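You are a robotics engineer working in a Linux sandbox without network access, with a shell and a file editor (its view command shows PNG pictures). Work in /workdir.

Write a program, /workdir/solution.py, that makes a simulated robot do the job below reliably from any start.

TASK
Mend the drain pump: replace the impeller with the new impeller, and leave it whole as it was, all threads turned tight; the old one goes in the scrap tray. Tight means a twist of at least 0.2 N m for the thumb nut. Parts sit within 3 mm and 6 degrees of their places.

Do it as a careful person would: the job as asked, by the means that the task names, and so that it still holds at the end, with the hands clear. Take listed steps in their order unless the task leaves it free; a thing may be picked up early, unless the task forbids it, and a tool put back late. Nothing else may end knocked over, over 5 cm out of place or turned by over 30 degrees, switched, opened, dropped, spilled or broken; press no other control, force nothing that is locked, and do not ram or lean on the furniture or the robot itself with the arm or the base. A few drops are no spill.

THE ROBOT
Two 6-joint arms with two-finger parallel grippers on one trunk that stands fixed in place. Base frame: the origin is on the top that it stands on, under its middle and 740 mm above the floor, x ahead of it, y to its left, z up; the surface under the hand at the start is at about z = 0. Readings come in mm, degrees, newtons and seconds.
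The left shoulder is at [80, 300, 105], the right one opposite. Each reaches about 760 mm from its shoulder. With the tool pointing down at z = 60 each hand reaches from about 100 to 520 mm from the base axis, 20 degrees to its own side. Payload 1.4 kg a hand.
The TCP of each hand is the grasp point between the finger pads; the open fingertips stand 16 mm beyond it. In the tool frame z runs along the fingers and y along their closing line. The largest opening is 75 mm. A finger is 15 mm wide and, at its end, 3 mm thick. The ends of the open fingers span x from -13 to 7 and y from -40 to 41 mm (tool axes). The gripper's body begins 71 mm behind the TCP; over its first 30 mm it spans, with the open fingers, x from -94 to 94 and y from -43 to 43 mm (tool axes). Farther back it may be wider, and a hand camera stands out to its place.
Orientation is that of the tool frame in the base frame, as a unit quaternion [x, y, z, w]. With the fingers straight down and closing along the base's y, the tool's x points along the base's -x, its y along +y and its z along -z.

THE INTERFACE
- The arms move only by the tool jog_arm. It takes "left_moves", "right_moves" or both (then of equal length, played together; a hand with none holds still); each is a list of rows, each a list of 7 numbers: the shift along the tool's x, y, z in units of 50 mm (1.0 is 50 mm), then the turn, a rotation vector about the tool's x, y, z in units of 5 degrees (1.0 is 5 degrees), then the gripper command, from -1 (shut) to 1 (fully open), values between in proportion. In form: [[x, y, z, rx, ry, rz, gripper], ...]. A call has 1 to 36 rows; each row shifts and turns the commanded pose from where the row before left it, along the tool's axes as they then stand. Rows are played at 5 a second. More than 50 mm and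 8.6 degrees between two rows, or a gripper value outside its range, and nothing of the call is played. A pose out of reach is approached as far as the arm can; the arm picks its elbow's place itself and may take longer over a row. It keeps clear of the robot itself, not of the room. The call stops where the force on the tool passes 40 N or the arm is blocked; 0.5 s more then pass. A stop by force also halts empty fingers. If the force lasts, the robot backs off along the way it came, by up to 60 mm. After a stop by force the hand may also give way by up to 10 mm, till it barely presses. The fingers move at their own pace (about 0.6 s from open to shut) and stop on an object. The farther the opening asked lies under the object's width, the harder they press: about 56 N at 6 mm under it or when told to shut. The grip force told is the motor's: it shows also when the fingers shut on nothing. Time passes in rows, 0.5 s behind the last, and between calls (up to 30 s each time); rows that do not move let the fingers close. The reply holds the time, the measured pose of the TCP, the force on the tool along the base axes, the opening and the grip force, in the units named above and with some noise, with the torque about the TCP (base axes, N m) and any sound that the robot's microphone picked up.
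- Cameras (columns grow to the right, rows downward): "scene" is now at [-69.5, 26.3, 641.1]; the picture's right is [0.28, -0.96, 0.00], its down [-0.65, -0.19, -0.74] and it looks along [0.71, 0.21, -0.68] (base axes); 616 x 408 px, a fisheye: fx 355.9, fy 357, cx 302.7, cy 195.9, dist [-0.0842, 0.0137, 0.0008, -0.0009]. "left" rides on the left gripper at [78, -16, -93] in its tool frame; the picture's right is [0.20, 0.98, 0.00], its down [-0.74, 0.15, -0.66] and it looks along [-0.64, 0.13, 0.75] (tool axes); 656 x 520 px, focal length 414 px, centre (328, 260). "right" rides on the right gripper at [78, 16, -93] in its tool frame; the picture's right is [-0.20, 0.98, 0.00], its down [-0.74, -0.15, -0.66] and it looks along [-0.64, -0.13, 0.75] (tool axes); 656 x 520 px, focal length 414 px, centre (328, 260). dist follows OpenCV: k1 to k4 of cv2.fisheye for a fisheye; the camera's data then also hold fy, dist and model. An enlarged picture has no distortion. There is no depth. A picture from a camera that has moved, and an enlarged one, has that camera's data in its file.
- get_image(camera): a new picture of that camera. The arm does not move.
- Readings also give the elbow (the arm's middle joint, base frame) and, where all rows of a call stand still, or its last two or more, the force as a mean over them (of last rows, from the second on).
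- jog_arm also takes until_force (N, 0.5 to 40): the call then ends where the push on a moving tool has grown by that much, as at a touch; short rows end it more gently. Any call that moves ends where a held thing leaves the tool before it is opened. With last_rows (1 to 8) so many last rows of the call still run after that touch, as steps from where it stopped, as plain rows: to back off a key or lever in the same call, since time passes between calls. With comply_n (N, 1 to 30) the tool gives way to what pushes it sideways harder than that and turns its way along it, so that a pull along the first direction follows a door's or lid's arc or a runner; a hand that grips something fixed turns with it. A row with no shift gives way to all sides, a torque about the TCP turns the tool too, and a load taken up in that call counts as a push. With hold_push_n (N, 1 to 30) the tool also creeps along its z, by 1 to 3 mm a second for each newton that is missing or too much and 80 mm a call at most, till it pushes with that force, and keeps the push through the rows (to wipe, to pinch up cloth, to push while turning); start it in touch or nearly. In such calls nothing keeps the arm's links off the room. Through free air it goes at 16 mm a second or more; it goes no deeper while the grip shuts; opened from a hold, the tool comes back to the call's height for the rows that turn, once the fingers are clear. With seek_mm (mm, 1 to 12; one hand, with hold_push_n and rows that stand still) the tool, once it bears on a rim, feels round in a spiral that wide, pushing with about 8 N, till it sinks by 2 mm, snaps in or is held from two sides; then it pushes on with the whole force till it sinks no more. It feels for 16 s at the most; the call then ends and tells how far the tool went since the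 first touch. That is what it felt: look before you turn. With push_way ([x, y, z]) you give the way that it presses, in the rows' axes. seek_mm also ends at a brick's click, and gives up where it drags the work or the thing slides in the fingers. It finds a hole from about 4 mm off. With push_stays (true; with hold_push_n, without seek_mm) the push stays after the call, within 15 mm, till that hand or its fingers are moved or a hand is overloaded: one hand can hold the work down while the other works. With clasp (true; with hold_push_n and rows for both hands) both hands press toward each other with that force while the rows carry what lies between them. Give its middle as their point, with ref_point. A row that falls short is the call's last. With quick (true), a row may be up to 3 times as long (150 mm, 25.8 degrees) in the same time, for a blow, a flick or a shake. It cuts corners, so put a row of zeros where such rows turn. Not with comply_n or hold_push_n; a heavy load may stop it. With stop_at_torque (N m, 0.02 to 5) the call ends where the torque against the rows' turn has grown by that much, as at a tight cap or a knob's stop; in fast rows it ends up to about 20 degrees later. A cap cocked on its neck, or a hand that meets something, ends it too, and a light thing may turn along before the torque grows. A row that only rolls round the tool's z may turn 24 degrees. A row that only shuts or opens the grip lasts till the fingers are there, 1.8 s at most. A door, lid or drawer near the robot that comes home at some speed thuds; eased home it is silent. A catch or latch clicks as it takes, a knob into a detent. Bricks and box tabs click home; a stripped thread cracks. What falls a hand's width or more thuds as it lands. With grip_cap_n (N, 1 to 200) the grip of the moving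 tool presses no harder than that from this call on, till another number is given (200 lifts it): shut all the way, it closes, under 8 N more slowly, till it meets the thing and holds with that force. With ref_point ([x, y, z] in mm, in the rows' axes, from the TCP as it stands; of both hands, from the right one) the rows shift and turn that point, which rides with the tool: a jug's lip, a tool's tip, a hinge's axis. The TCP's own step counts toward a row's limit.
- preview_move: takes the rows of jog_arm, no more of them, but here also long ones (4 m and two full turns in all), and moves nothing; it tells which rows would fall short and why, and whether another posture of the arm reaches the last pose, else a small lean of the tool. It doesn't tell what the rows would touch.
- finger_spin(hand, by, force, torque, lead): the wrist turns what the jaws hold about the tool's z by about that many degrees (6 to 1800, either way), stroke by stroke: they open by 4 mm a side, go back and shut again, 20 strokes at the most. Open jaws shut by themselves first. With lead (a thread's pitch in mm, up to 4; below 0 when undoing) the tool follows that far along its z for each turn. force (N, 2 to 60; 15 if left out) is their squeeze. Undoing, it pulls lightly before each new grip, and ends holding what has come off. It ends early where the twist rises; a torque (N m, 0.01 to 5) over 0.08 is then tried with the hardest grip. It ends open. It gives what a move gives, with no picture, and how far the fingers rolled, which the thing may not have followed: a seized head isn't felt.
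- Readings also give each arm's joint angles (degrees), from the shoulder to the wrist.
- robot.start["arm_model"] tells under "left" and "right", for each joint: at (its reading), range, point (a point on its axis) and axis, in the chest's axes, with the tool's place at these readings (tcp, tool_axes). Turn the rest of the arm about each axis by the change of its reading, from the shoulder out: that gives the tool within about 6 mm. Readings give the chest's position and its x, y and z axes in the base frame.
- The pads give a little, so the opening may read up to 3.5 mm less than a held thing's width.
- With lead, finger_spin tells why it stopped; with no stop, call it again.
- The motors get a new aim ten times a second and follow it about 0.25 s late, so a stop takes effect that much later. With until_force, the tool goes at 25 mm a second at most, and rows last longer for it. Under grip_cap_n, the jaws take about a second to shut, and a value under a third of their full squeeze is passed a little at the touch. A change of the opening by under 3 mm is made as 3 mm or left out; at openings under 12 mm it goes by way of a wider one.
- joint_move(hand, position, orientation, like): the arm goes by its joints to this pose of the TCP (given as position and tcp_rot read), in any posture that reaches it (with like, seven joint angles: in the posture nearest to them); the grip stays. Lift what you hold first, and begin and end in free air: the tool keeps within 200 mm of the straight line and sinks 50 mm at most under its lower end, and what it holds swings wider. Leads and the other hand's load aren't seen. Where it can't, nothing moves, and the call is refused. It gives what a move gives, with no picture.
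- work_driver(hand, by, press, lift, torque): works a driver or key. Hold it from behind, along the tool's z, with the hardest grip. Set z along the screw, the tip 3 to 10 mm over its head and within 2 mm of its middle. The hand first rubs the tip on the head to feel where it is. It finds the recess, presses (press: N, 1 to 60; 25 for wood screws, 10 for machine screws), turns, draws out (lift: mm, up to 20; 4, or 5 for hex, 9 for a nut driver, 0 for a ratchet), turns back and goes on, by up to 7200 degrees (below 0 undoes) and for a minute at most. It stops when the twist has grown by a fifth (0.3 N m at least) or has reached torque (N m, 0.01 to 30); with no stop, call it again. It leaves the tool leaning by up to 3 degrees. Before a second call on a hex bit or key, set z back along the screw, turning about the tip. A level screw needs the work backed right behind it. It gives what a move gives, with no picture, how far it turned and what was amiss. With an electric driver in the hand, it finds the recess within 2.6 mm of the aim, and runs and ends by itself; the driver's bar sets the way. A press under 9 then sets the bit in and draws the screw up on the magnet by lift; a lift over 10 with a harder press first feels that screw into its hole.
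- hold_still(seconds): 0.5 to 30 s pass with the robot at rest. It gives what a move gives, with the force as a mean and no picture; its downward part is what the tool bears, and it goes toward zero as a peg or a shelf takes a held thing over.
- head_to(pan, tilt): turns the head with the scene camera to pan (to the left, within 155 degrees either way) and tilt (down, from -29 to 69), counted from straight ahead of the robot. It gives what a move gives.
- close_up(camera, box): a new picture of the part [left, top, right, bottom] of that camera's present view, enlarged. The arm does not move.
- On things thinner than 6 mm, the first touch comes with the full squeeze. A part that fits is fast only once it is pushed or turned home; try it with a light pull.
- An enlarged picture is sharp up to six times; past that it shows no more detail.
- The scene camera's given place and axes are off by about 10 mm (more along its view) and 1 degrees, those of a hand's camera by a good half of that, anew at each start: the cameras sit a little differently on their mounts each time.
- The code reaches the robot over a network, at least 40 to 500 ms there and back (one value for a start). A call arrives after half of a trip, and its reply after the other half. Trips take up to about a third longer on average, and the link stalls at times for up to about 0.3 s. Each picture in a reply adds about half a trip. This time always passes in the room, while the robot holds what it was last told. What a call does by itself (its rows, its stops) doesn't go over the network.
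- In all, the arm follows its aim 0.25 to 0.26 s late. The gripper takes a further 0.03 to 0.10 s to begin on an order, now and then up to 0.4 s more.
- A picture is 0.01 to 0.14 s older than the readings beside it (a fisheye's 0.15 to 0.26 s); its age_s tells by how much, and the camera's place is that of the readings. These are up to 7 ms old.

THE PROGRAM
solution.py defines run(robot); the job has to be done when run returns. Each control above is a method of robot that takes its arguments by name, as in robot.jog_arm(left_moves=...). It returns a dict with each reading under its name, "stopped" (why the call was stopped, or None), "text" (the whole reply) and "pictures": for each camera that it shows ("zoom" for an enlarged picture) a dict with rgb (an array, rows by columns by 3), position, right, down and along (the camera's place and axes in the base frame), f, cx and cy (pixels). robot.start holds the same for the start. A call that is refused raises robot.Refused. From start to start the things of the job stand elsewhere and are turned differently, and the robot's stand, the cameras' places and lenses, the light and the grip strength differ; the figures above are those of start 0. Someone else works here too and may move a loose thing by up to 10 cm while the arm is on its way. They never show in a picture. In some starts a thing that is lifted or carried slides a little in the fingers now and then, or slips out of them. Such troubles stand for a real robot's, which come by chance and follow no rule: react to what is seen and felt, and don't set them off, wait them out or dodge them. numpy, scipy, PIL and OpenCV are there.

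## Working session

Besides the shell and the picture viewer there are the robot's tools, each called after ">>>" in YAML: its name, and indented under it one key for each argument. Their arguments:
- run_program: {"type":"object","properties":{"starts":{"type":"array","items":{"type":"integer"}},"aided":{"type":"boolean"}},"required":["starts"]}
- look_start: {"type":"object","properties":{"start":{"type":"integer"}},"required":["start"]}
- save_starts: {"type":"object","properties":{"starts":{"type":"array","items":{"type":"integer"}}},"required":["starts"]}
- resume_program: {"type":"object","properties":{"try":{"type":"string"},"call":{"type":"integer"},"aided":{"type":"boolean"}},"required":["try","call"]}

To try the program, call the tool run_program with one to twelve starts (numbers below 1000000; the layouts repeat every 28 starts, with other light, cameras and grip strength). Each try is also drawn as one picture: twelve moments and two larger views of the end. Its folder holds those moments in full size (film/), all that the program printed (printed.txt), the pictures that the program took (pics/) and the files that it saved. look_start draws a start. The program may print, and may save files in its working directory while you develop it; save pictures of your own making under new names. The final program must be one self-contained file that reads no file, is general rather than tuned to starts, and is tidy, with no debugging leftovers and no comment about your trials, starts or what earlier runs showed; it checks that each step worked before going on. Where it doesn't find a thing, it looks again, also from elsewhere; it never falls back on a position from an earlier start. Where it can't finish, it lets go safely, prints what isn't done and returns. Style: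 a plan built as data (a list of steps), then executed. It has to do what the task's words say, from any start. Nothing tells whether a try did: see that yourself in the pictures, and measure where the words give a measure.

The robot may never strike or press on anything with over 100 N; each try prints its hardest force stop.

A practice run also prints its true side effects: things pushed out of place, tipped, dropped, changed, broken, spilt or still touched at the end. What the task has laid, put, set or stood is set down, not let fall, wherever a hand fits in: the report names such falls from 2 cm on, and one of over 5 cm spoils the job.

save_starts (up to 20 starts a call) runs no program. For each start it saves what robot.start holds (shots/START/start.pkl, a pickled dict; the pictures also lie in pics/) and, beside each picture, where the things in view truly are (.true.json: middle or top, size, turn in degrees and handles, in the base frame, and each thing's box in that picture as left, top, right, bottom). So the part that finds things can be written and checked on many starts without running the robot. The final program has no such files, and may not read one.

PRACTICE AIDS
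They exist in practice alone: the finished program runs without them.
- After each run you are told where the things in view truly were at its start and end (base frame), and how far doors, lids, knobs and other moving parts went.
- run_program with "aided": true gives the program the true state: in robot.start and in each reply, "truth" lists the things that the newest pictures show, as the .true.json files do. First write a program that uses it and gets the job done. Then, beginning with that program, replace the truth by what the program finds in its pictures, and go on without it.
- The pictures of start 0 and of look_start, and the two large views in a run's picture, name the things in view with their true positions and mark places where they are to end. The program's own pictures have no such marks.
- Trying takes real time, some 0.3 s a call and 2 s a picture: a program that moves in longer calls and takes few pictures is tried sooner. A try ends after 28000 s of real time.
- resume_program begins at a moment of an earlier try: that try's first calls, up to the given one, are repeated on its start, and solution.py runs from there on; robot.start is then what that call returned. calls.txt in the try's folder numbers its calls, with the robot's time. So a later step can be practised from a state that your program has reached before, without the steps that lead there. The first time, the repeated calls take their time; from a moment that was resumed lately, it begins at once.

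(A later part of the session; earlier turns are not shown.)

```bash
cd /workdir && ls && wc -l src/*.py && cat mk.sh && cat src/10_geometry.py src/20_shapes.py
```

```text
dev
mk.sh
mont.py
pics
runs
shots
solution.py
src
start0
  151 src/10_geometry.py
  139 src/20_shapes.py
  226 src/30_vision.py
  182 src/40_arm.py
  139 src/50_things.py
  178 src/60_bench.py
  148 src/70_scout.py
  296 src/75_skills.py
   53 src/80_plan.py
 1512 total
#!/bin/bash
# mk.sh [python line] : src + logging harness (+ a line such as 'UNTIL=6' or 'RESUME="/workdir/runs/../step4.pkl"')
cd /workdir; cat src/*.py dev/dbg.py dev/full.py > solution.py; for l in "$@"; do echo "$l" >> solution.py; done
python -c "import ast;ast.parse(open('solution.py').read())"
"""Mend the drain pump: swap its impeller, scrap the old one, and close it up tight.

Lengths are in mm and angles in degrees. A pose is a 4 x 4 matrix.
"""
from collections import namedtuple
from functools import lru_cache, partial
from itertools import product

import cv2
import numpy as np
from scipy.spatial.transform import Rotation


class Trouble(Exception):
    """A step did not work."""


# ---------------------------------------------------------------- geometry

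def rx(angle):
    c, s = np.cos(np.radians(angle)), np.sin(np.radians(angle))
    return np.array([[1, 0, 0], [0, c, -s], [0, s, c]])


def ry(angle):
    c, s = np.cos(np.radians(angle)), np.sin(np.radians(angle))
    return np.array([[c, 0, s], [0, 1, 0], [-s, 0, c]])


def rz(angle):
    c, s = np.cos(np.radians(angle)), np.sin(np.radians(angle))
    return np.array([[c, -s, 0], [s, c, 0], [0, 0, 1]])


def frame(R=np.eye(3), p=(0, 0, 0)):
    T = np.eye(4)
    T[:3, :3], T[:3, 3] = R, p
    return T


def shift(x=0, y=0, z=0):
    return frame(p=(x, y, z))


def inv(T):
    return frame(T[:3, :3].T, -T[:3, :3].T @ T[:3, 3])


def act(T, points):
    return np.asarray(points, float) @ T[:3, :3].T + T[:3, 3]


def twist(v):
    return frame(Rotation.from_rotvec(v[3:], degrees=True).as_matrix(), v[:3])


def untwist(T):
    return np.r_[T[:3, 3], Rotation.from_matrix(T[:3, :3]).as_rotvec(degrees=True)]


def norm(v, axis=None):
    return np.linalg.norm(v, axis=axis)


def wrap(angle, period=360):
    return (angle + period / 2) % period - period / 2


def heading(T):
    return np.degrees(np.arctan2(T[1, 0], T[0, 0]))


def lean(T):
    """The angle between a pose's z and the upright."""
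    return np.degrees(np.arccos(np.clip(T[2, 2], -1, 1)))


def standing(xy, yaw=0, z=0):
    return frame(rz(yaw), (xy[0], xy[1], z))


def pointing_down(p, yaw, tilt=0):
    """A tool pose; with a tilt the fingers point away from the hand's camera."""
    return frame(rz(yaw) @ np.diag([-1., 1, -1]) @ ry(-tilt), p)


def between(A, B, mm, degrees=6):
    """Poses along the straight way from A to B, without A."""
    v = untwist(inv(A) @ B)
    n = int(np.ceil(max(norm(v[:3]) / mm, norm(v[3:]) / degrees, 1e-6)))
    return [A @ twist(v * (i + 1) / n) for i in range(n)]


# -------------------------------------------------------------- kinematics

SIDE = {'left': 1, 'right': -1}
LIMITS = np.array([[-148, 173], [-88, 118], [2, 175], [-88, 88], [2, 178], [-118, 118]], float)
UPPER_ARM, FOREARM, FOREARM_BEND, WRIST = 264.0, 252.24, 13.76, 74.0
WRIST_TO_TCP = np.array([44.2, 0, 166.2])


def arm_root(side):
    return np.array([60., 300 * SIDE[side], 105])


def arm_chain(side, q):
    """The tool's pose, and the places of shoulder, elbow and both wrist joints."""
    s = SIDE[side]
    R = rz(-s * q[0])
    joints = [arm_root(side) + R @ [20, 0, 0]]
    links = (0, 0, UPPER_ARM), ry(-FOREARM_BEND) @ [0, 0, FOREARM], (0, 0, WRIST)
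    for angle, link in zip(q[1:4], links):
        R = R @ ry(angle)
        joints.append(joints[-1] + R @ link)
    R = R @ rx(-s * (q[4] - 90)) @ rz(-s * q[5])
    return frame(R, joints[-1] + R @ WRIST_TO_TCP), np.array(joints)


def forward(side, q):
    return arm_chain(side, q)[0]


def inverse(side, T):
    """Joint angles for a tool pose; beyond reach, the elbow's angle is out of range."""
    s, R = SIDE[side], T[:3, :3]
    w = T[:3, 3] - R @ WRIST_TO_TCP - arm_root(side)
    swing = np.degrees(np.arctan2(w[1], w[0]))
    R = rz(-swing) @ R
    yaw = np.degrees(np.arcsin(np.clip(-R[1, 2], -1, 1)))
    pitch = np.degrees(np.arctan2(R[0, 2], R[2, 2])) % 360
    R = rx(-yaw) @ ry(-pitch) @ R
    roll = np.degrees(np.arctan2(R[1, 0], R[0, 0]))
    out = np.hypot(w[0], w[1]) - 20 - WRIST * np.sin(np.radians(pitch))
    up = w[2] - WRIST * np.cos(np.radians(pitch))
    c = (out ** 2 + up ** 2 - UPPER_ARM ** 2 - FOREARM ** 2) / (2 * UPPER_ARM * FOREARM)
    bend = np.arccos(c) if abs(c) <= 1 else -1.
    shoulder = np.degrees(np.arctan2(out, up) - np.arctan2(FOREARM * np.sin(bend), UPPER_ARM + FOREARM * c))
    elbow = np.degrees(bend) + FOREARM_BEND
    return np.array([-s * swing, shoulder, elbow, pitch - shoulder - elbow, 90 - s * yaw, -s * roll])


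def joint_room(q):
    """How far the nearest joint is from its end."""
    return min((q - LIMITS[:, 0]).min(), (LIMITS[:, 1] - q).min())


def joint_steps(a, b, degrees):
    n = int(abs(b - a).max() / degrees) + 1
    return [a + (b - a) * (i + 1) / n for i in range(n)]


# ------------------------------------------------------------------ shapes

Solid = namedtuple('Solid', 'round colour R centre half')
ROD_AXES = {'x': ry(90), 'y': rx(-90), 'z': np.eye(3)}


def rod(colour, radius, low, high, at=(0, 0), axis='z'):
    centre = np.insert(np.array(at, float), 'xyz'.index(axis), (low + high) / 2)
    return Solid(True, colour, ROD_AXES[axis], centre, np.array([radius, radius, (high - low) / 2]))


def block(colour, x, y, z, R=np.eye(3)):
    spans = np.array([x, y, z], float)
    return Solid(False, colour, R, R @ spans.mean(1), (spans[:, 1] - spans[:, 0]) / 2)


def strut(a, b, radius):
    """A rod from one point to another."""
    way = np.subtract(b, a)
    R = rz(np.degrees(np.arctan2(way[1], way[0]))) @ ry(np.degrees(np.arccos(way[2] / norm(way))))
    return Solid(True, 'robot', R, np.add(a, b) / 2, np.array([radius, radius, norm(way) / 2]))


def both(size):
    return -size, size


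def hole(radius, z, at=(0, 0)):
    return rod('black', radius, z, z + .05, at)


def moved(shape, T):
    return [s._replace(R=T[:3, :3] @ s.R, centre=act(T, s.centre)) for s in shape]


def bounds(shape):
    """The lowest and highest x, y and z of a shape."""
    corners = np.array([s.centre + way * (abs(s.R) @ s.half) for s in shape for way in both(1)])
    return np.c_[corners.min(0), corners.max(0)]


def impeller(colour):
    vanes = [block(colour, both(18.5), both(1), (0, 12), rz(angle)) for angle in (0, 60, 120)]
    return [rod(colour, 18.9, 0, 1.8), rod(colour, 7.2, 0, 23.8), *vanes]


# Each shape stands on z = 0, with the line of the pump's two studs along x.
STUD, STUD_TOP = 46, 138
BASE = [
    block('slate', both(75), both(49.9), (0, 4.5)),
    block('black', both(29.9), both(22.1), (4.5, 33)),
    block('copper', both(18), (22, 42.8), (8.7, 39.6)),
    rod('black', 17, 33, 52.5),
    rod('black', 32.9, 52.5, 59.1),
    block('black', both(55.2), both(10.1), (53.6, 58.7)),
    rod('red', 29.1, 59.1, 64.1),
    hole(23.2, 64.1),
    rod('steel', 2.9, 64.1, 77.3),
    *[rod('steel', 4, 4.5, 6.2, (x, y)) for x in both(65.5) for y in both(40.2)],
    *[rod('steel', 2.6, 58.7, 137.1, (x, 0)) for x in both(STUD)]]
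VOLUTE = [
    rod('grey', 27.9, 0, 30),
    block('grey', both(40), both(1.5), (0, 30)),
    rod('grey', 9.3, 0, 65.7, (18.5, 13.6), 'x'),
    *[rod('grey', 8, 0, 30, (x, 0)) for x in both(STUD)],
    *[hole(3.4, 30, (x, 0)) for x in both(STUD)],
    hole(9.2, 30)]
CHAMBER = [
    rod('blue', 27.6, 0, 26.1),
    block('blue', both(40), both(1.5), (0, 28.7)),
    rod('blue', 9.4, -67.5, 0, (-18.2, 14.2), 'x'),
    rod('black', 20.4, 26.1, 29.9),
    block('black', both(2.8), both(17.8), (29.9, 33.4)),
    *[rod('blue', 8, 0, 29.9, (x, 0)) for x in both(STUD)],
    *[hole(3.4, 29.9, (x, 0)) for x in both(STUD)]]
NUT = [rod('brass', 12.7, 5.4, 15), rod('brass', 7.1, 0, 5.4), hole(3, 15)]
TRAY_FLOOR = 4
TRAY = [
    block('red', both(55), both(50), (0, TRAY_FLOOR)),
    *[block('red', (53.5, 55), both(50), (0, 21), rz(angle)) for angle in (0, 180)],
    *[block('red', both(55), (48.5, 50), (0, 21), rz(angle)) for angle in (0, 180)]]
LEAFLET = [block('white', both(210), (0, 2), (0, 306), rx(-30)), block('white', both(210), (4, 193), (0, 2))]

# What the robot keeps its hands out of: the mast, its foot and the feet of the arms.
STAND = [
    strut((33, 0, 0), (-188, 0, 600), 28),
    rod('robot', 60, -50, 70, (-8, 0)),
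    *[rod('robot', 67, -50, 135, (60, y)) for y in both(300)],
    *[rod('robot', 52, y - 110, y + 110, (60, 25), 'y') for y in both(300)]]

# The outer front edge and the inner back edge of a finger; y counts from its pad.
FINGER_EDGES = (
    np.array([[5.4, 3.53, 14], [5.38, 4.59, 8], [5.4, 6.01, 0], [5.32, 7.45, -8], [5.62, 10.31, -16],
              [5.56, 14.6, -26], [5.6, 18.75, -36], [5.54, 22.99, -46]]),
    np.array([[-9.17, .06, 14], [-21.84, .37, 0], [-34.64, 1.33, -14], [-47.53, 2.17, -28]]))


# ------------------------------------------------------------ keeping clear

class Obstacles:
    def __init__(self, solids):
        self.round, _, self.R, self.centre, self.half = (np.array(column) for column in zip(*solids))

    def gaps(self, balls):
        """How far each ball, given as x, y, z and radius, is from the nearest solid."""
        p = abs((balls[:, :3] - self.centre[:, None]) @ self.R)
        p[self.round, :, 0] = p[self.round, :, 1] = norm(p[self.round, :, :2], 2)
        d = p - self.half[:, None]
        d[self.round, :, 1] = -np.inf
        return (norm(np.maximum(d, 0), 2) + np.minimum(d.max(2), 0)).min(0) - balls[:, 3]


@lru_cache(None)
def hand_balls(side, opening):
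    """Balls that fill a hand and its camera, in the tool's frame."""
    balls = [(x, y, -92, 22) for x in (-74, -44, -14) for y in both(22)]
    balls += [(-44, 0, -130, 45), (20, 0, -92, 22), (52, -10 * SIDE[side], -95, 22), (87, -18 * SIDE[side], -104, 24)]
    balls += [(x, y, -63, 6) for x in range(-100, 1, 20) for y in both(opening / 2 + 19)]
    for z, thickness in (16, 3), (8, 5), (0, 6), (-10, 8), (-22, 12), (-36, 18), (-52, 24):
        back, r = -7 - .9 * (17 - z), thickness / 2
        balls += [(x, y, z, r) for x in np.linspace(back + r, 5.4 - r, int(2 - back / 14)) for y in both(opening / 2 + r)]
    return np.array(balls, float)


def arm_balls(side, q, hand):
    """The balls of a hand, followed by those of its arm, and the places of the arm's joints."""
    T, joints = arm_chain(side, q)
    along = np.array([.65, 1, 1.25, 1.5, 1.75, 2, 3])
    links = [np.interp(along, range(4), column) for column in joints.T]
    return np.r_[np.c_[act(T, hand[:, :3]), hand[:, 3]], np.c_[(*links, [40, 55, 42, 40, 40, 48, 42])]], joints


def arm_solids(side, q):
    T, joints = arm_chain(side, q)
    links = [strut(a + .15 * (a - b), b + .15 * (b - a), 48) for a, b in zip(joints[:-1], joints[1:])]
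    return [*links, *moved([block('robot', (-105, 110), both(55), (-150, -60)),
                            block('robot', (-70, 6), both(60), (-60, 18))], T)]
```

```bash
cd /workdir && cat src/30_vision.py
```

```text
# ------------------------------------------------ fitting shapes to pictures

Edges = namedtuple('Edges', 'points pixels normals weights')
Fit = namedtuple('Fit', 'pose cov score count')


class Picture:
    """A picture without distortion. Poses given to it are in its camera's frame."""

    def __init__(self, data, scale=1):
        self.rgb = cv2.resize(data['rgb'], None, fx=scale, fy=scale, interpolation=cv2.INTER_AREA)
        self.f, self.centre = data['f'] * scale, np.array([data['cx'], data['cy']]) * scale - .5
        self.size = np.array(self.rgb.shape[1::-1])
        U, _, V = np.linalg.svd(np.c_[data['right'], data['down'], data['along']])
        self.camera = frame(U @ V, data['position'])
        self.hidden = np.zeros(self.rgb.shape[:2], np.uint8)
        root = np.sqrt(cv2.GaussianBlur(self.rgb.astype(np.float32), (0, 0), .7) + 8)
        grey = root.mean(2, keepdims=True)
        self.tones = np.concatenate([grey, 1.2 * (root - grey)], 2)
        self.ridge_maps = None

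    def project(self, points):
        return points[..., :2] / np.maximum(points[..., 2:], 1) * self.f + self.centre

    def rays(self, pixels):
        return np.c_[(pixels - self.centre) / self.f, np.ones(len(pixels))]

    def hide(self, points, margin):
        """Leave the hull of these points out of all fits."""
        hull = cv2.convexHull(self.project(points).clip(-5000, 5000).astype(np.int32))
        cv2.fillConvexPoly(self.hidden, hull, 1)
        cv2.polylines(self.hidden, [hull], True, 1, 2 * margin)

    def shows(self, pixels):
        inside = ((pixels > 4) & (pixels < self.size - 5)).all(1)
        u, v = pixels[inside].round().astype(int).T
        inside[inside] = self.hidden[v, u] == 0
        return inside

    def cast(self, bodies, pixels):
        """Depth, solid's number and face normal of the first thing under each pixel."""
        rays = self.rays(pixels)
        depth, which, normal = np.full(len(rays), 1e9), np.full(len(rays), -1), np.zeros((len(rays), 3))
        for k, (solid, T) in enumerate((s, T) for shape, T in bodies for s in shape):
            R = T[:3, :3] @ solid.R
            o, d = -(act(T, solid.centre) @ R) / solid.half, rays @ R / solid.half
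            d[abs(d) < 1e-12] = 1e-12
            a, b = (-1 - o) / d, (1 - o) / d
            near, far = np.minimum(a, b), np.maximum(a, b)
            if solid.round:
                A, B = d[:, 0] ** 2 + d[:, 1] ** 2, d[:, :2] @ o[:2]
                D = B * B - A * (o[:2] @ o[:2] - 1)
                root = np.sqrt(np.maximum(D, 0))
                near[:, 0] = near[:, 1] = np.where(D > 0, (-B - root) / A, 1e9)
                far[:, 0] = far[:, 1] = (root - B) / A
            t = near.max(1)
            hit = np.flatnonzero((t < far.min(1)) & (t > 0) & (t < depth))
            face = near[hit].argmax(1)
            n = np.eye(3)[face] * -np.sign(d[hit])
            if solid.round:
                n = np.where(face[:, None] < 2, (o + t[hit, None] * d[hit]) * [1, 1, 0], n)
            depth[hit], which[hit], normal[hit] = t[hit], k, n @ R.T
        return depth, which, normal

    def across(self, T, points, tangents):
        """Pixels and edge normals of points, and whether their edge is seen from its side."""
        seen = act(T, points)
        pixels = self.project(seen)
        step = self.project(act(T, points + .1 * tangents)) - pixels
        length = norm(step, 1) + 1e-9
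        return pixels, step[:, ::-1] * [1, -1] / length[:, None], (seen[:, 2] > 20) & (length * seen[:, 2] > .02 * self.f)

    def edges(self, shape, T, others=(), gap=3.5):
        """The edges of a shape that should show, every few pixels."""
        step = gap * norm(act(T, shape[0].centre)) / self.f
        lines = [outline(solid, inv(T)[:3, 3], step) for solid in shape]
        points, tangents = (np.vstack(part) for part in zip(*lines))
        owner = np.repeat(np.arange(len(shape)), [len(p) for p, _ in lines])
        pixels, normals, ok = self.across(T, points, tangents)
        ok &= self.shows(pixels)
        points, owner, pixels, normals = points[ok], owner[ok], pixels[ok], normals[ok]
        bodies = [(shape, T), *others]
        beside = pixels + np.array([-2.5, -.3, .3, 2.5])[:, None, None] * normals
        depth, which, face = self.cast(bodies, beside.reshape(-1, 2))
        depth, which, face = depth.reshape(4, -1), which.reshape(4, -1), face.reshape(4, -1, 3)
        colour = np.array([s.colour for body in bodies for s in body[0]] + [''])[which]
        crease = ((face[:-1] * face[1:]).sum(2) < .6) & (which[:-1] >= 0) & (which[1:] >= 0)
        contrast = colour[:-1] != colour[1:]
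        ok = (which[1:3] == owner).any(0) & (depth[1:3].min(0) > act(T, points)[:, 2] - 2.5)
        ok &= ~(crease | contrast)[::2].any(0)
        ok &= contrast[1] | ((crease[1] | (abs(depth[1] - depth[2]) > 4)) & ~np.isin(colour[1], ('black', 'red')))
        return Edges(points[ok], pixels[ok], normals[ok], np.where(contrast[1], 1, .5)[ok])

    def match(self, edges, reach):
        """For each edge point the nearest strong change of tone across it, and its strength."""
        steps = np.arange(-reach - 2, reach + 2.01, .5)
        along, profile = edges.normals[:, ::-1] * [1, -1], 0
        for k in (-1.2, 0, 1.2):
            at = ((edges.pixels + k * along)[:, None] + steps[:, None] * edges.normals[:, None]).astype(np.float32)
            profile = profile + cv2.remap(self.tones, at, None, cv2.INTER_LINEAR, borderMode=cv2.BORDER_REPLICATE) / 3
        change, steps = norm(profile[:, 4:] - profile[:, :-4], 2), steps[3:-3]
        before, here, after = change[:, :-2], change[:, 1:-1], change[:, 2:]
        merit = ((here >= after) & (here > before)) * np.minimum(here, 2) * np.exp(-.5 * (steps / (.8 * reach)) ** 2)
        best = np.arange(len(merit)), merit.argmax(1)
        a, b, c = before[best], here[best], after[best]
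        offset = steps[best[1]] + .25 * np.clip((a - c) / np.minimum(a - 2 * b + c, -1e-6), -1, 1)
        return edges.pixels + offset[:, None] * edges.normals, (merit[best] > 0) * np.clip((b - .25) / .75, 0, 1)

    def ridges(self):
        """Half-size maps of edge strength, for eight directions."""
        if self.ridge_maps is None:
            soft = cv2.GaussianBlur(self.tones, (0, 0), 1.2)
            gx, gy = cv2.Sobel(soft, -1, 1, 0) / 8, cv2.Sobel(soft, -1, 0, 1) / 8
            maps = []
            for angle in np.arange(8) * np.pi / 8:
                c, s = np.float32([np.cos(angle), np.sin(angle)])
                m = np.clip(norm(gx * c + gy * s, 2) - 1.5 * norm(gy * c - gx * s, 2), 0, .35) * (self.hidden == 0)
                m = cv2.GaussianBlur(cv2.dilate(m, np.ones((3, 3))), (0, 0), 1.5)[::2, ::2]
                maps.append(m - .7 * cv2.blur(m, (15, 15)))
            self.ridge_maps = np.array(maps)
        return self.ridge_maps

    def slide(self, edges, T, reach, scales):
        """Votes and poses, got by sliding and scaling the edges over the picture."""
        k, pad = int(reach / 2), 40
        maps = np.pad(self.ridges(), ((0, 0), (k + pad, k + pad), (k + pad, k + pad)))
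        way = np.round(np.arctan2(edges.normals[:, 1], edges.normals[:, 0]) / np.pi * 8).astype(int) % 8
        middle = act(T, edges.points.mean(0))
        for scale in scales:
            scaled = frame(p=middle * (1 / scale - 1)) @ T
            at = (self.project(act(scaled, edges.points)) / 2).round().astype(int) + pad
            at = at.clip(0, np.array(maps.shape[:0:-1]) - 2 * k - 1)
            votes = sum(w * maps[a, v:v + 2 * k + 1, u:u + 2 * k + 1] for (u, v), a, w in zip(at, way, edges.weights))
            v, u = np.unravel_index(votes.argmax(), votes.shape)
            step = np.array([u - k, v - k]) * 2 * middle[2] / scale / self.f
            yield votes.max() / np.sqrt(edges.weights.sum()), shift(*step) @ scaled

    def refine(self, edges_at, expected, cov, T, reaches):
        """Pull a pose onto the picture's edges; cov tells how far it may be from the expected one."""
        trust = np.linalg.inv(cov)
        for reach in reaches:
            edges = edges_at(T)
            if len(edges.points) < 12:
                return Fit(expected, cov, 0, 0)
            goals, strength = self.match(edges, reach)
            strength = strength * edges.weights
            for _ in range(4):
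                seen = act(T, edges.points)
                miss = ((goals - self.project(seen)) * edges.normals).sum(1)
                slope = np.c_[edges.normals, -(edges.normals * seen[:, :2]).sum(1) / seen[:, 2]]
                slope = slope * (self.f / seen[:, 2:]) @ T[:3, :3]
                J = np.c_[slope, np.radians(np.cross(edges.points, slope))]
                w = strength / (1 + (miss / max(.6, reach / 3)) ** 2) ** 2 / 3
                H = J.T @ (J * w[:, None]) + trust
                T = T @ twist(np.linalg.solve(H, J.T @ (w * miss) - trust @ untwist(inv(expected) @ T)))
        return Fit(T, np.linalg.inv(H), (strength * (abs(miss) < 1)).sum() / edges.weights.sum(), len(miss))

    def fit(self, edges_at, expected, cov, wide=0, scales=(.89, .925, .96, 1, 1.04, 1.08, 1.12), turns=(0,)):
        """The best pose near the expected one, or within so many pixels of it at one of these turns."""
        slid = []
        for guess in [expected @ frame(rz(turn)) for turn in turns if wide]:
            edges = edges_at(guess)
            if len(edges.points) >= 12:
                slid += [(votes, guess, T) for votes, T in self.slide(edges, guess, wide, scales)]
        starts = [(0, expected, expected), *sorted(slid, key=lambda start: -start[0])[:4]]
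        return max((self.refine(edges_at, guess, cov, T, (10, 8, 6, 4, 3, 2)) for _, guess, T in starts),
                   key=lambda fit: fit.score)


def outline(solid, eye, step):
    """Points and tangents on a solid's edges and silhouettes."""
    points, tangents = [], []

    def line(through, axis):
        n = max(1, int(2 * solid.half[axis] / step))
        row = np.tile(np.array(through, float), (n, 1))
        row[:, axis] = (np.arange(n) + .5) / n * 2 - 1
        points.append(row)
        tangents.append(np.tile(np.eye(3)[axis], (n, 1)))

    if solid.round:
        a = np.linspace(0, 2 * np.pi, max(10, int(2 * np.pi * solid.half[0] / step)), endpoint=False)
        for end in both(1):
            points.append(np.c_[np.cos(a), np.sin(a), np.full(len(a), end)])
            tangents.append(np.c_[-np.sin(a), np.cos(a), 0 * a])
        x, y, _ = (eye - solid.centre) @ solid.R / solid.half
        if np.hypot(x, y) > 1:
            for a in np.arctan2(y, x) + np.array(both(np.arccos(1 / np.hypot(x, y)))):
                line((np.cos(a), np.sin(a), 0), 2)
    else:
        for axis in range(3):
            for u in both(1):
                for v in both(1):
                    line(np.insert([u, v], axis, 0), axis)
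    return np.vstack(points) * solid.half @ solid.R.T + solid.centre, np.vstack(tangents) @ solid.R.T


def finger_edges(picture, T, width):
    """The silhouettes of both fingers, as their own camera sees them."""
    points, tangents = [], []
    for side in both(1):
        for line in FINGER_EDGES:
            line = (line + [0, width / 2, 0]) * [1, side, 1]
            for a, b in zip(line[:-1], line[1:]):
                n = int(abs(a[2] - b[2]) / 1.5)
                points.append(a + (np.arange(n)[:, None] + .5) / n * (b - a))
                tangents.append(np.tile((b - a) / norm(b - a), (n, 1)))
    points = np.vstack(points)
    pixels, normals, ok = picture.across(T, points, np.vstack(tangents))
    ok &= picture.shows(pixels) & ((points[:, 0] > 0) | (np.sign(points[:, 1]) * inv(T)[1, 3] < width / 2 - 6))
    return Edges(points[ok], pixels[ok], normals[ok], np.ones(ok.sum()))


def hide_gripper(picture, T, width):
    tip = [[5.4, 0, 17], [-7, 0, 17], [5.4, 3, 17], [5.4, 7.5, -8], [5.4, 0, -8], [-29, 1, -8]]
    root = [[5.4, 7.5, -8], [5.4, 0, -8], [-29, 1, -8], [5.5, 26, -52], [5.5, 26, -70], [5.5, 2, -70], [-78, 4, -60]]
    for side in both(1):
        for hull in (tip, root):
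            picture.hide(act(T, (np.array(hull) + [0, width / 2, 0]) * [1, side, 1]), 4)
    picture.hide(act(T, [[x, y, z] for x in (-100, 4) for y in both(62) for z in (-57, -75)]), 4)


def spread(*deviations):
    return np.diag(np.square(np.array(deviations, float)))
```

```bash
cd /workdir && cat src/40_arm.py
```

```text
# --------------------------------------------------------------------- arms

OPEN = 75
STIFFNESS = np.radians([80, 80, 80, 10, 10, 10])  # N m a degree
FRICTION = np.array([.3, .6, .55, .6, .5, .4])  # how far a joint stays behind its aim
PLAY = np.array([.13, 0, 0, .03, .07, .03])  # how far a link stays behind its motor


class Arm:
    """One soft arm. Its true joint angles are its readings plus offsets that its camera keeps up to date."""

    def __init__(self, robot, side):
        self.robot, self.side, self.opening = robot, side, OPEN
        self.offsets, self.doubt = np.zeros(6), spread(1.2, 1.5, 1.5, 2.5, 2, 2.5)
        self.q, self.play, self.heard = None, np.zeros(6), ''
        self.note(robot.start)
        self.command = forward(side, self.q)
        self.mount = inv(self.command) @ Picture(robot.start['pictures'][side]).camera
        self.eye = self.mount

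    def note(self, reply):
        R = Rotation.from_quat(reply[self.side + '_tcp_rot']).as_matrix()
        q = inverse(self.side, frame(R, reply[self.side + '_position']))
        if self.q is not None:
            play = np.clip(self.play + q - self.q, -PLAY, PLAY)
            self.offsets, self.play = self.offsets + self.play - play, play
            self.doubt = self.doubt + spread(.5, .6, .6, .7, .6, .7) * min(1, .03 + norm(q - self.q) / 40)
        self.q, self.width, self.angles = q, reply[self.side + '_width'], list(reply[self.side + '_joint angles'])
        self.moment = np.array(reply[self.side + '_moment'])
        self.heard += str(reply.get('heard', ''))
        return reply

    @property
    def pose(self):
        return forward(self.side, self.q + self.offsets)

    def joints(self, T):
        """The readings at which the tool truly has this pose."""
        return inverse(self.side, T) - self.offsets

    def slopes(self):
        """How the tool shifts and turns, along the base's axes, with each joint."""
        R, T = self.pose[:3, :3], self.pose
        steps = [untwist(inv(T) @ forward(self.side, self.q + self.offsets + .01 * e)) / .01 for e in np.eye(6)]
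        return np.array([np.r_[R @ step[:3], R @ step[3:]] for step in steps]).T

    def rows(self, aims, mm=45, degrees=8.3):
        rows, grip = [], float(np.clip(self.opening / OPEN * 2 - 1, -1, 1))
        for aim in aims:
            for T in between(self.command, aim, mm, degrees):
                rows.append([*(untwist(inv(self.command) @ T) / [50, 50, 50, 5, 5, 5]).tolist(), grip])
                self.command = T
        return rows

    def jog(self, rows, **options):
        """Play rows. Returns False if a stop that was asked for cut them short."""
        for i in range(0, len(rows), 36):
            reply = self.note(self.robot.jog_arm(**{self.side + '_moves': rows[i:i + 36]}, **options))
            if reply['stopped'] or 'out of reach' in reply['text']:
                self.resume_command()
                if 'stop_at_torque' in options and reply['stopped']:
                    return False
                raise Trouble(f"the {self.side} arm was stopped ({reply['stopped'] or 'out of reach'})")
        return True

    def aim(self, q):
        return forward(self.side, np.clip(q, LIMITS[:, 0] + .3, LIMITS[:, 1] - .3))

    def follow(self, path, wait=0, **options):
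        """Go through joint readings, leading each joint by what its friction holds back."""
        aims = [self.aim(q + FRICTION * np.clip((q - last) / .35, -1, 1)) for last, q in zip([self.q, *path], path)]
        sizes = (60, 25) if options.get('quick') else ()
        return self.jog(self.rows([self.command] * wait + aims, *sizes), **options)

    def swing(self, q):
        self.follow(joint_steps(self.q, q, 5))

    def line(self, T, mm=15):
        """Move the tool straight to a pose, by so many mm a row."""
        self.follow([self.joints(P) for P in between(self.pose, T, mm)])

    def miss(self, T):
        """How far the tool's place and heading are from a pose, by parts and in all."""
        miss = np.r_[(T - self.pose)[:3, 3], wrap(heading(T) - heading(self.pose))]
        return miss, norm(miss * [1, 1, .4, .7])

    def nudge(self, T, mm):
        """Correct a small miss to within so many mm. Friction holds the joints that are not needed."""
        used, lead = [0, 1, 3, 5], np.zeros(6)
        for _ in range(4):
            miss, far = self.miss(T)
            if far < mm:
                break
            step = np.zeros(6)
            step[used] = np.linalg.solve(self.slopes()[[0, 1, 2, 5]][:, used], miss)
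            way = np.sign(step) * (abs(step) > np.array([.11, .3, 1, .13, 1, .8]) * mm)
            lead = np.where(way == np.sign(lead), lead + way * .15, .7 * way * FRICTION)
            self.jog(self.rows([self.aim(self.q + step + lead)]))

    def raised(self, T, mm):
        """A pose, raised by the shoulder alone; along that way the tool does not stray."""
        return forward(self.side, inverse(self.side, T) + np.eye(6)[1] * mm / self.slopes()[2, 1])

    def lower(self, T, beyond=20):
        """Go down toward a pose until the tool stays behind its aim. Returns its height over the pose."""
        aim, lags = self.pose[2, 3] - T[2, 3], [3]
        while aim > -beyond and lags[-1] < np.median(lags) + 4:
            aim -= 10 if aim > 16 and len(lags) > 3 else 4
            self.follow([self.joints(shift(z=aim) @ T)])
            lags.append(self.pose[2, 3] - T[2, 3] - aim)
        return self.pose[2, 3] - T[2, 3]

    def pull(self, most):
        """Aim ever higher, by so many mm at most. Tells whether the tool came along."""
        start = self.pose
        for aim in range(9, most + 1, 5):
            self.follow([self.joints(shift(z=aim) @ start)])
            if self.pose[2, 3] - start[2, 3] > aim / 3:
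                return True
        self.relax()
        return False

    def press(self, T, force):
        """Bear straight down with so many newtons on something that holds the tool at this pose."""
        torques = -force * np.degrees(self.slopes()[2]) / 1000
        self.jog(self.rows([self.aim(self.joints(T) + torques / STIFFNESS)], 6, 2))

    def relax(self):
        """Stop pressing on whatever the tool touches."""
        self.jog(self.rows([self.aim(self.q)]))

    def fingers(self, opening):
        self.opening = opening
        self.jog(self.rows([self.command]))

    def grip(self, thing):
        self.fingers(max(thing.grasp.width - 10, 0))
        if not self.holds(thing):
            raise Trouble(f'the fingers did not get hold of the {thing.name}')

    def holds(self, thing):
        return -5 < self.width - thing.grasp.width < 4

    def resume_command(self):
        """Make the commanded pose known again, after a call that moved it by itself."""
        self.command = self.aim(self.q)
        self.note(self.robot.joint_move(
            hand=self.side, like=self.angles, position=self.command[:3, 3].tolist(),
            orientation=Rotation.from_matrix(self.command[:3, :3]).as_quat().tolist()))

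    def look(self):
        picture = Picture(self.robot.get_image(camera=self.side)['pictures'][self.side])
        picture.camera = self.pose @ self.eye
        hide_gripper(picture, inv(self.eye), self.width)
        return picture

    def find_eye(self):
        """Measure where the camera sits on the hand, from the fingers in its picture."""
        picture = Picture(self.robot.get_image(camera=self.side)['pictures'][self.side])
        fit = picture.fit(lambda T: finger_edges(picture, T, self.width), inv(self.mount),
                          spread(8, 8, 8, .4, .4, .4), 70, np.arange(.84, 1.19, .03))
        if fit.score > .7:
            self.eye = inv(fit.pose)
        return fit.score > .7

    def sight(self, picture, shape, place, others=(), wide=0, slack=np.zeros((6, 6))):
        """Correct the joint offsets by a shape, and its place as far as slack allows. Returns the fit and the place."""
        def view(offsets):
            return inv(forward(self.side, self.q + offsets) @ self.eye) @ place
        expected = view(self.offsets)
        J = np.array([untwist(inv(expected) @ view(self.offsets + .01 * e)) / .01 for e in np.eye(6)]).T
        prior = J @ self.doubt @ J.T + slack
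        fit = picture.fit(lambda T: picture.edges(shape, T, others), expected, prior, wide)
        if fit.score > .5:
            place = place @ twist(slack @ np.linalg.solve(prior, untwist(inv(expected) @ fit.pose)))
            picture.camera = place @ inv(fit.pose)
            self.offsets = inverse(self.side, picture.camera @ inv(self.eye)) - self.q
            gain = np.linalg.solve(prior, J @ self.doubt).T
            self.doubt = self.doubt - gain @ (prior - fit.cov) @ gain.T
        return fit, place
```

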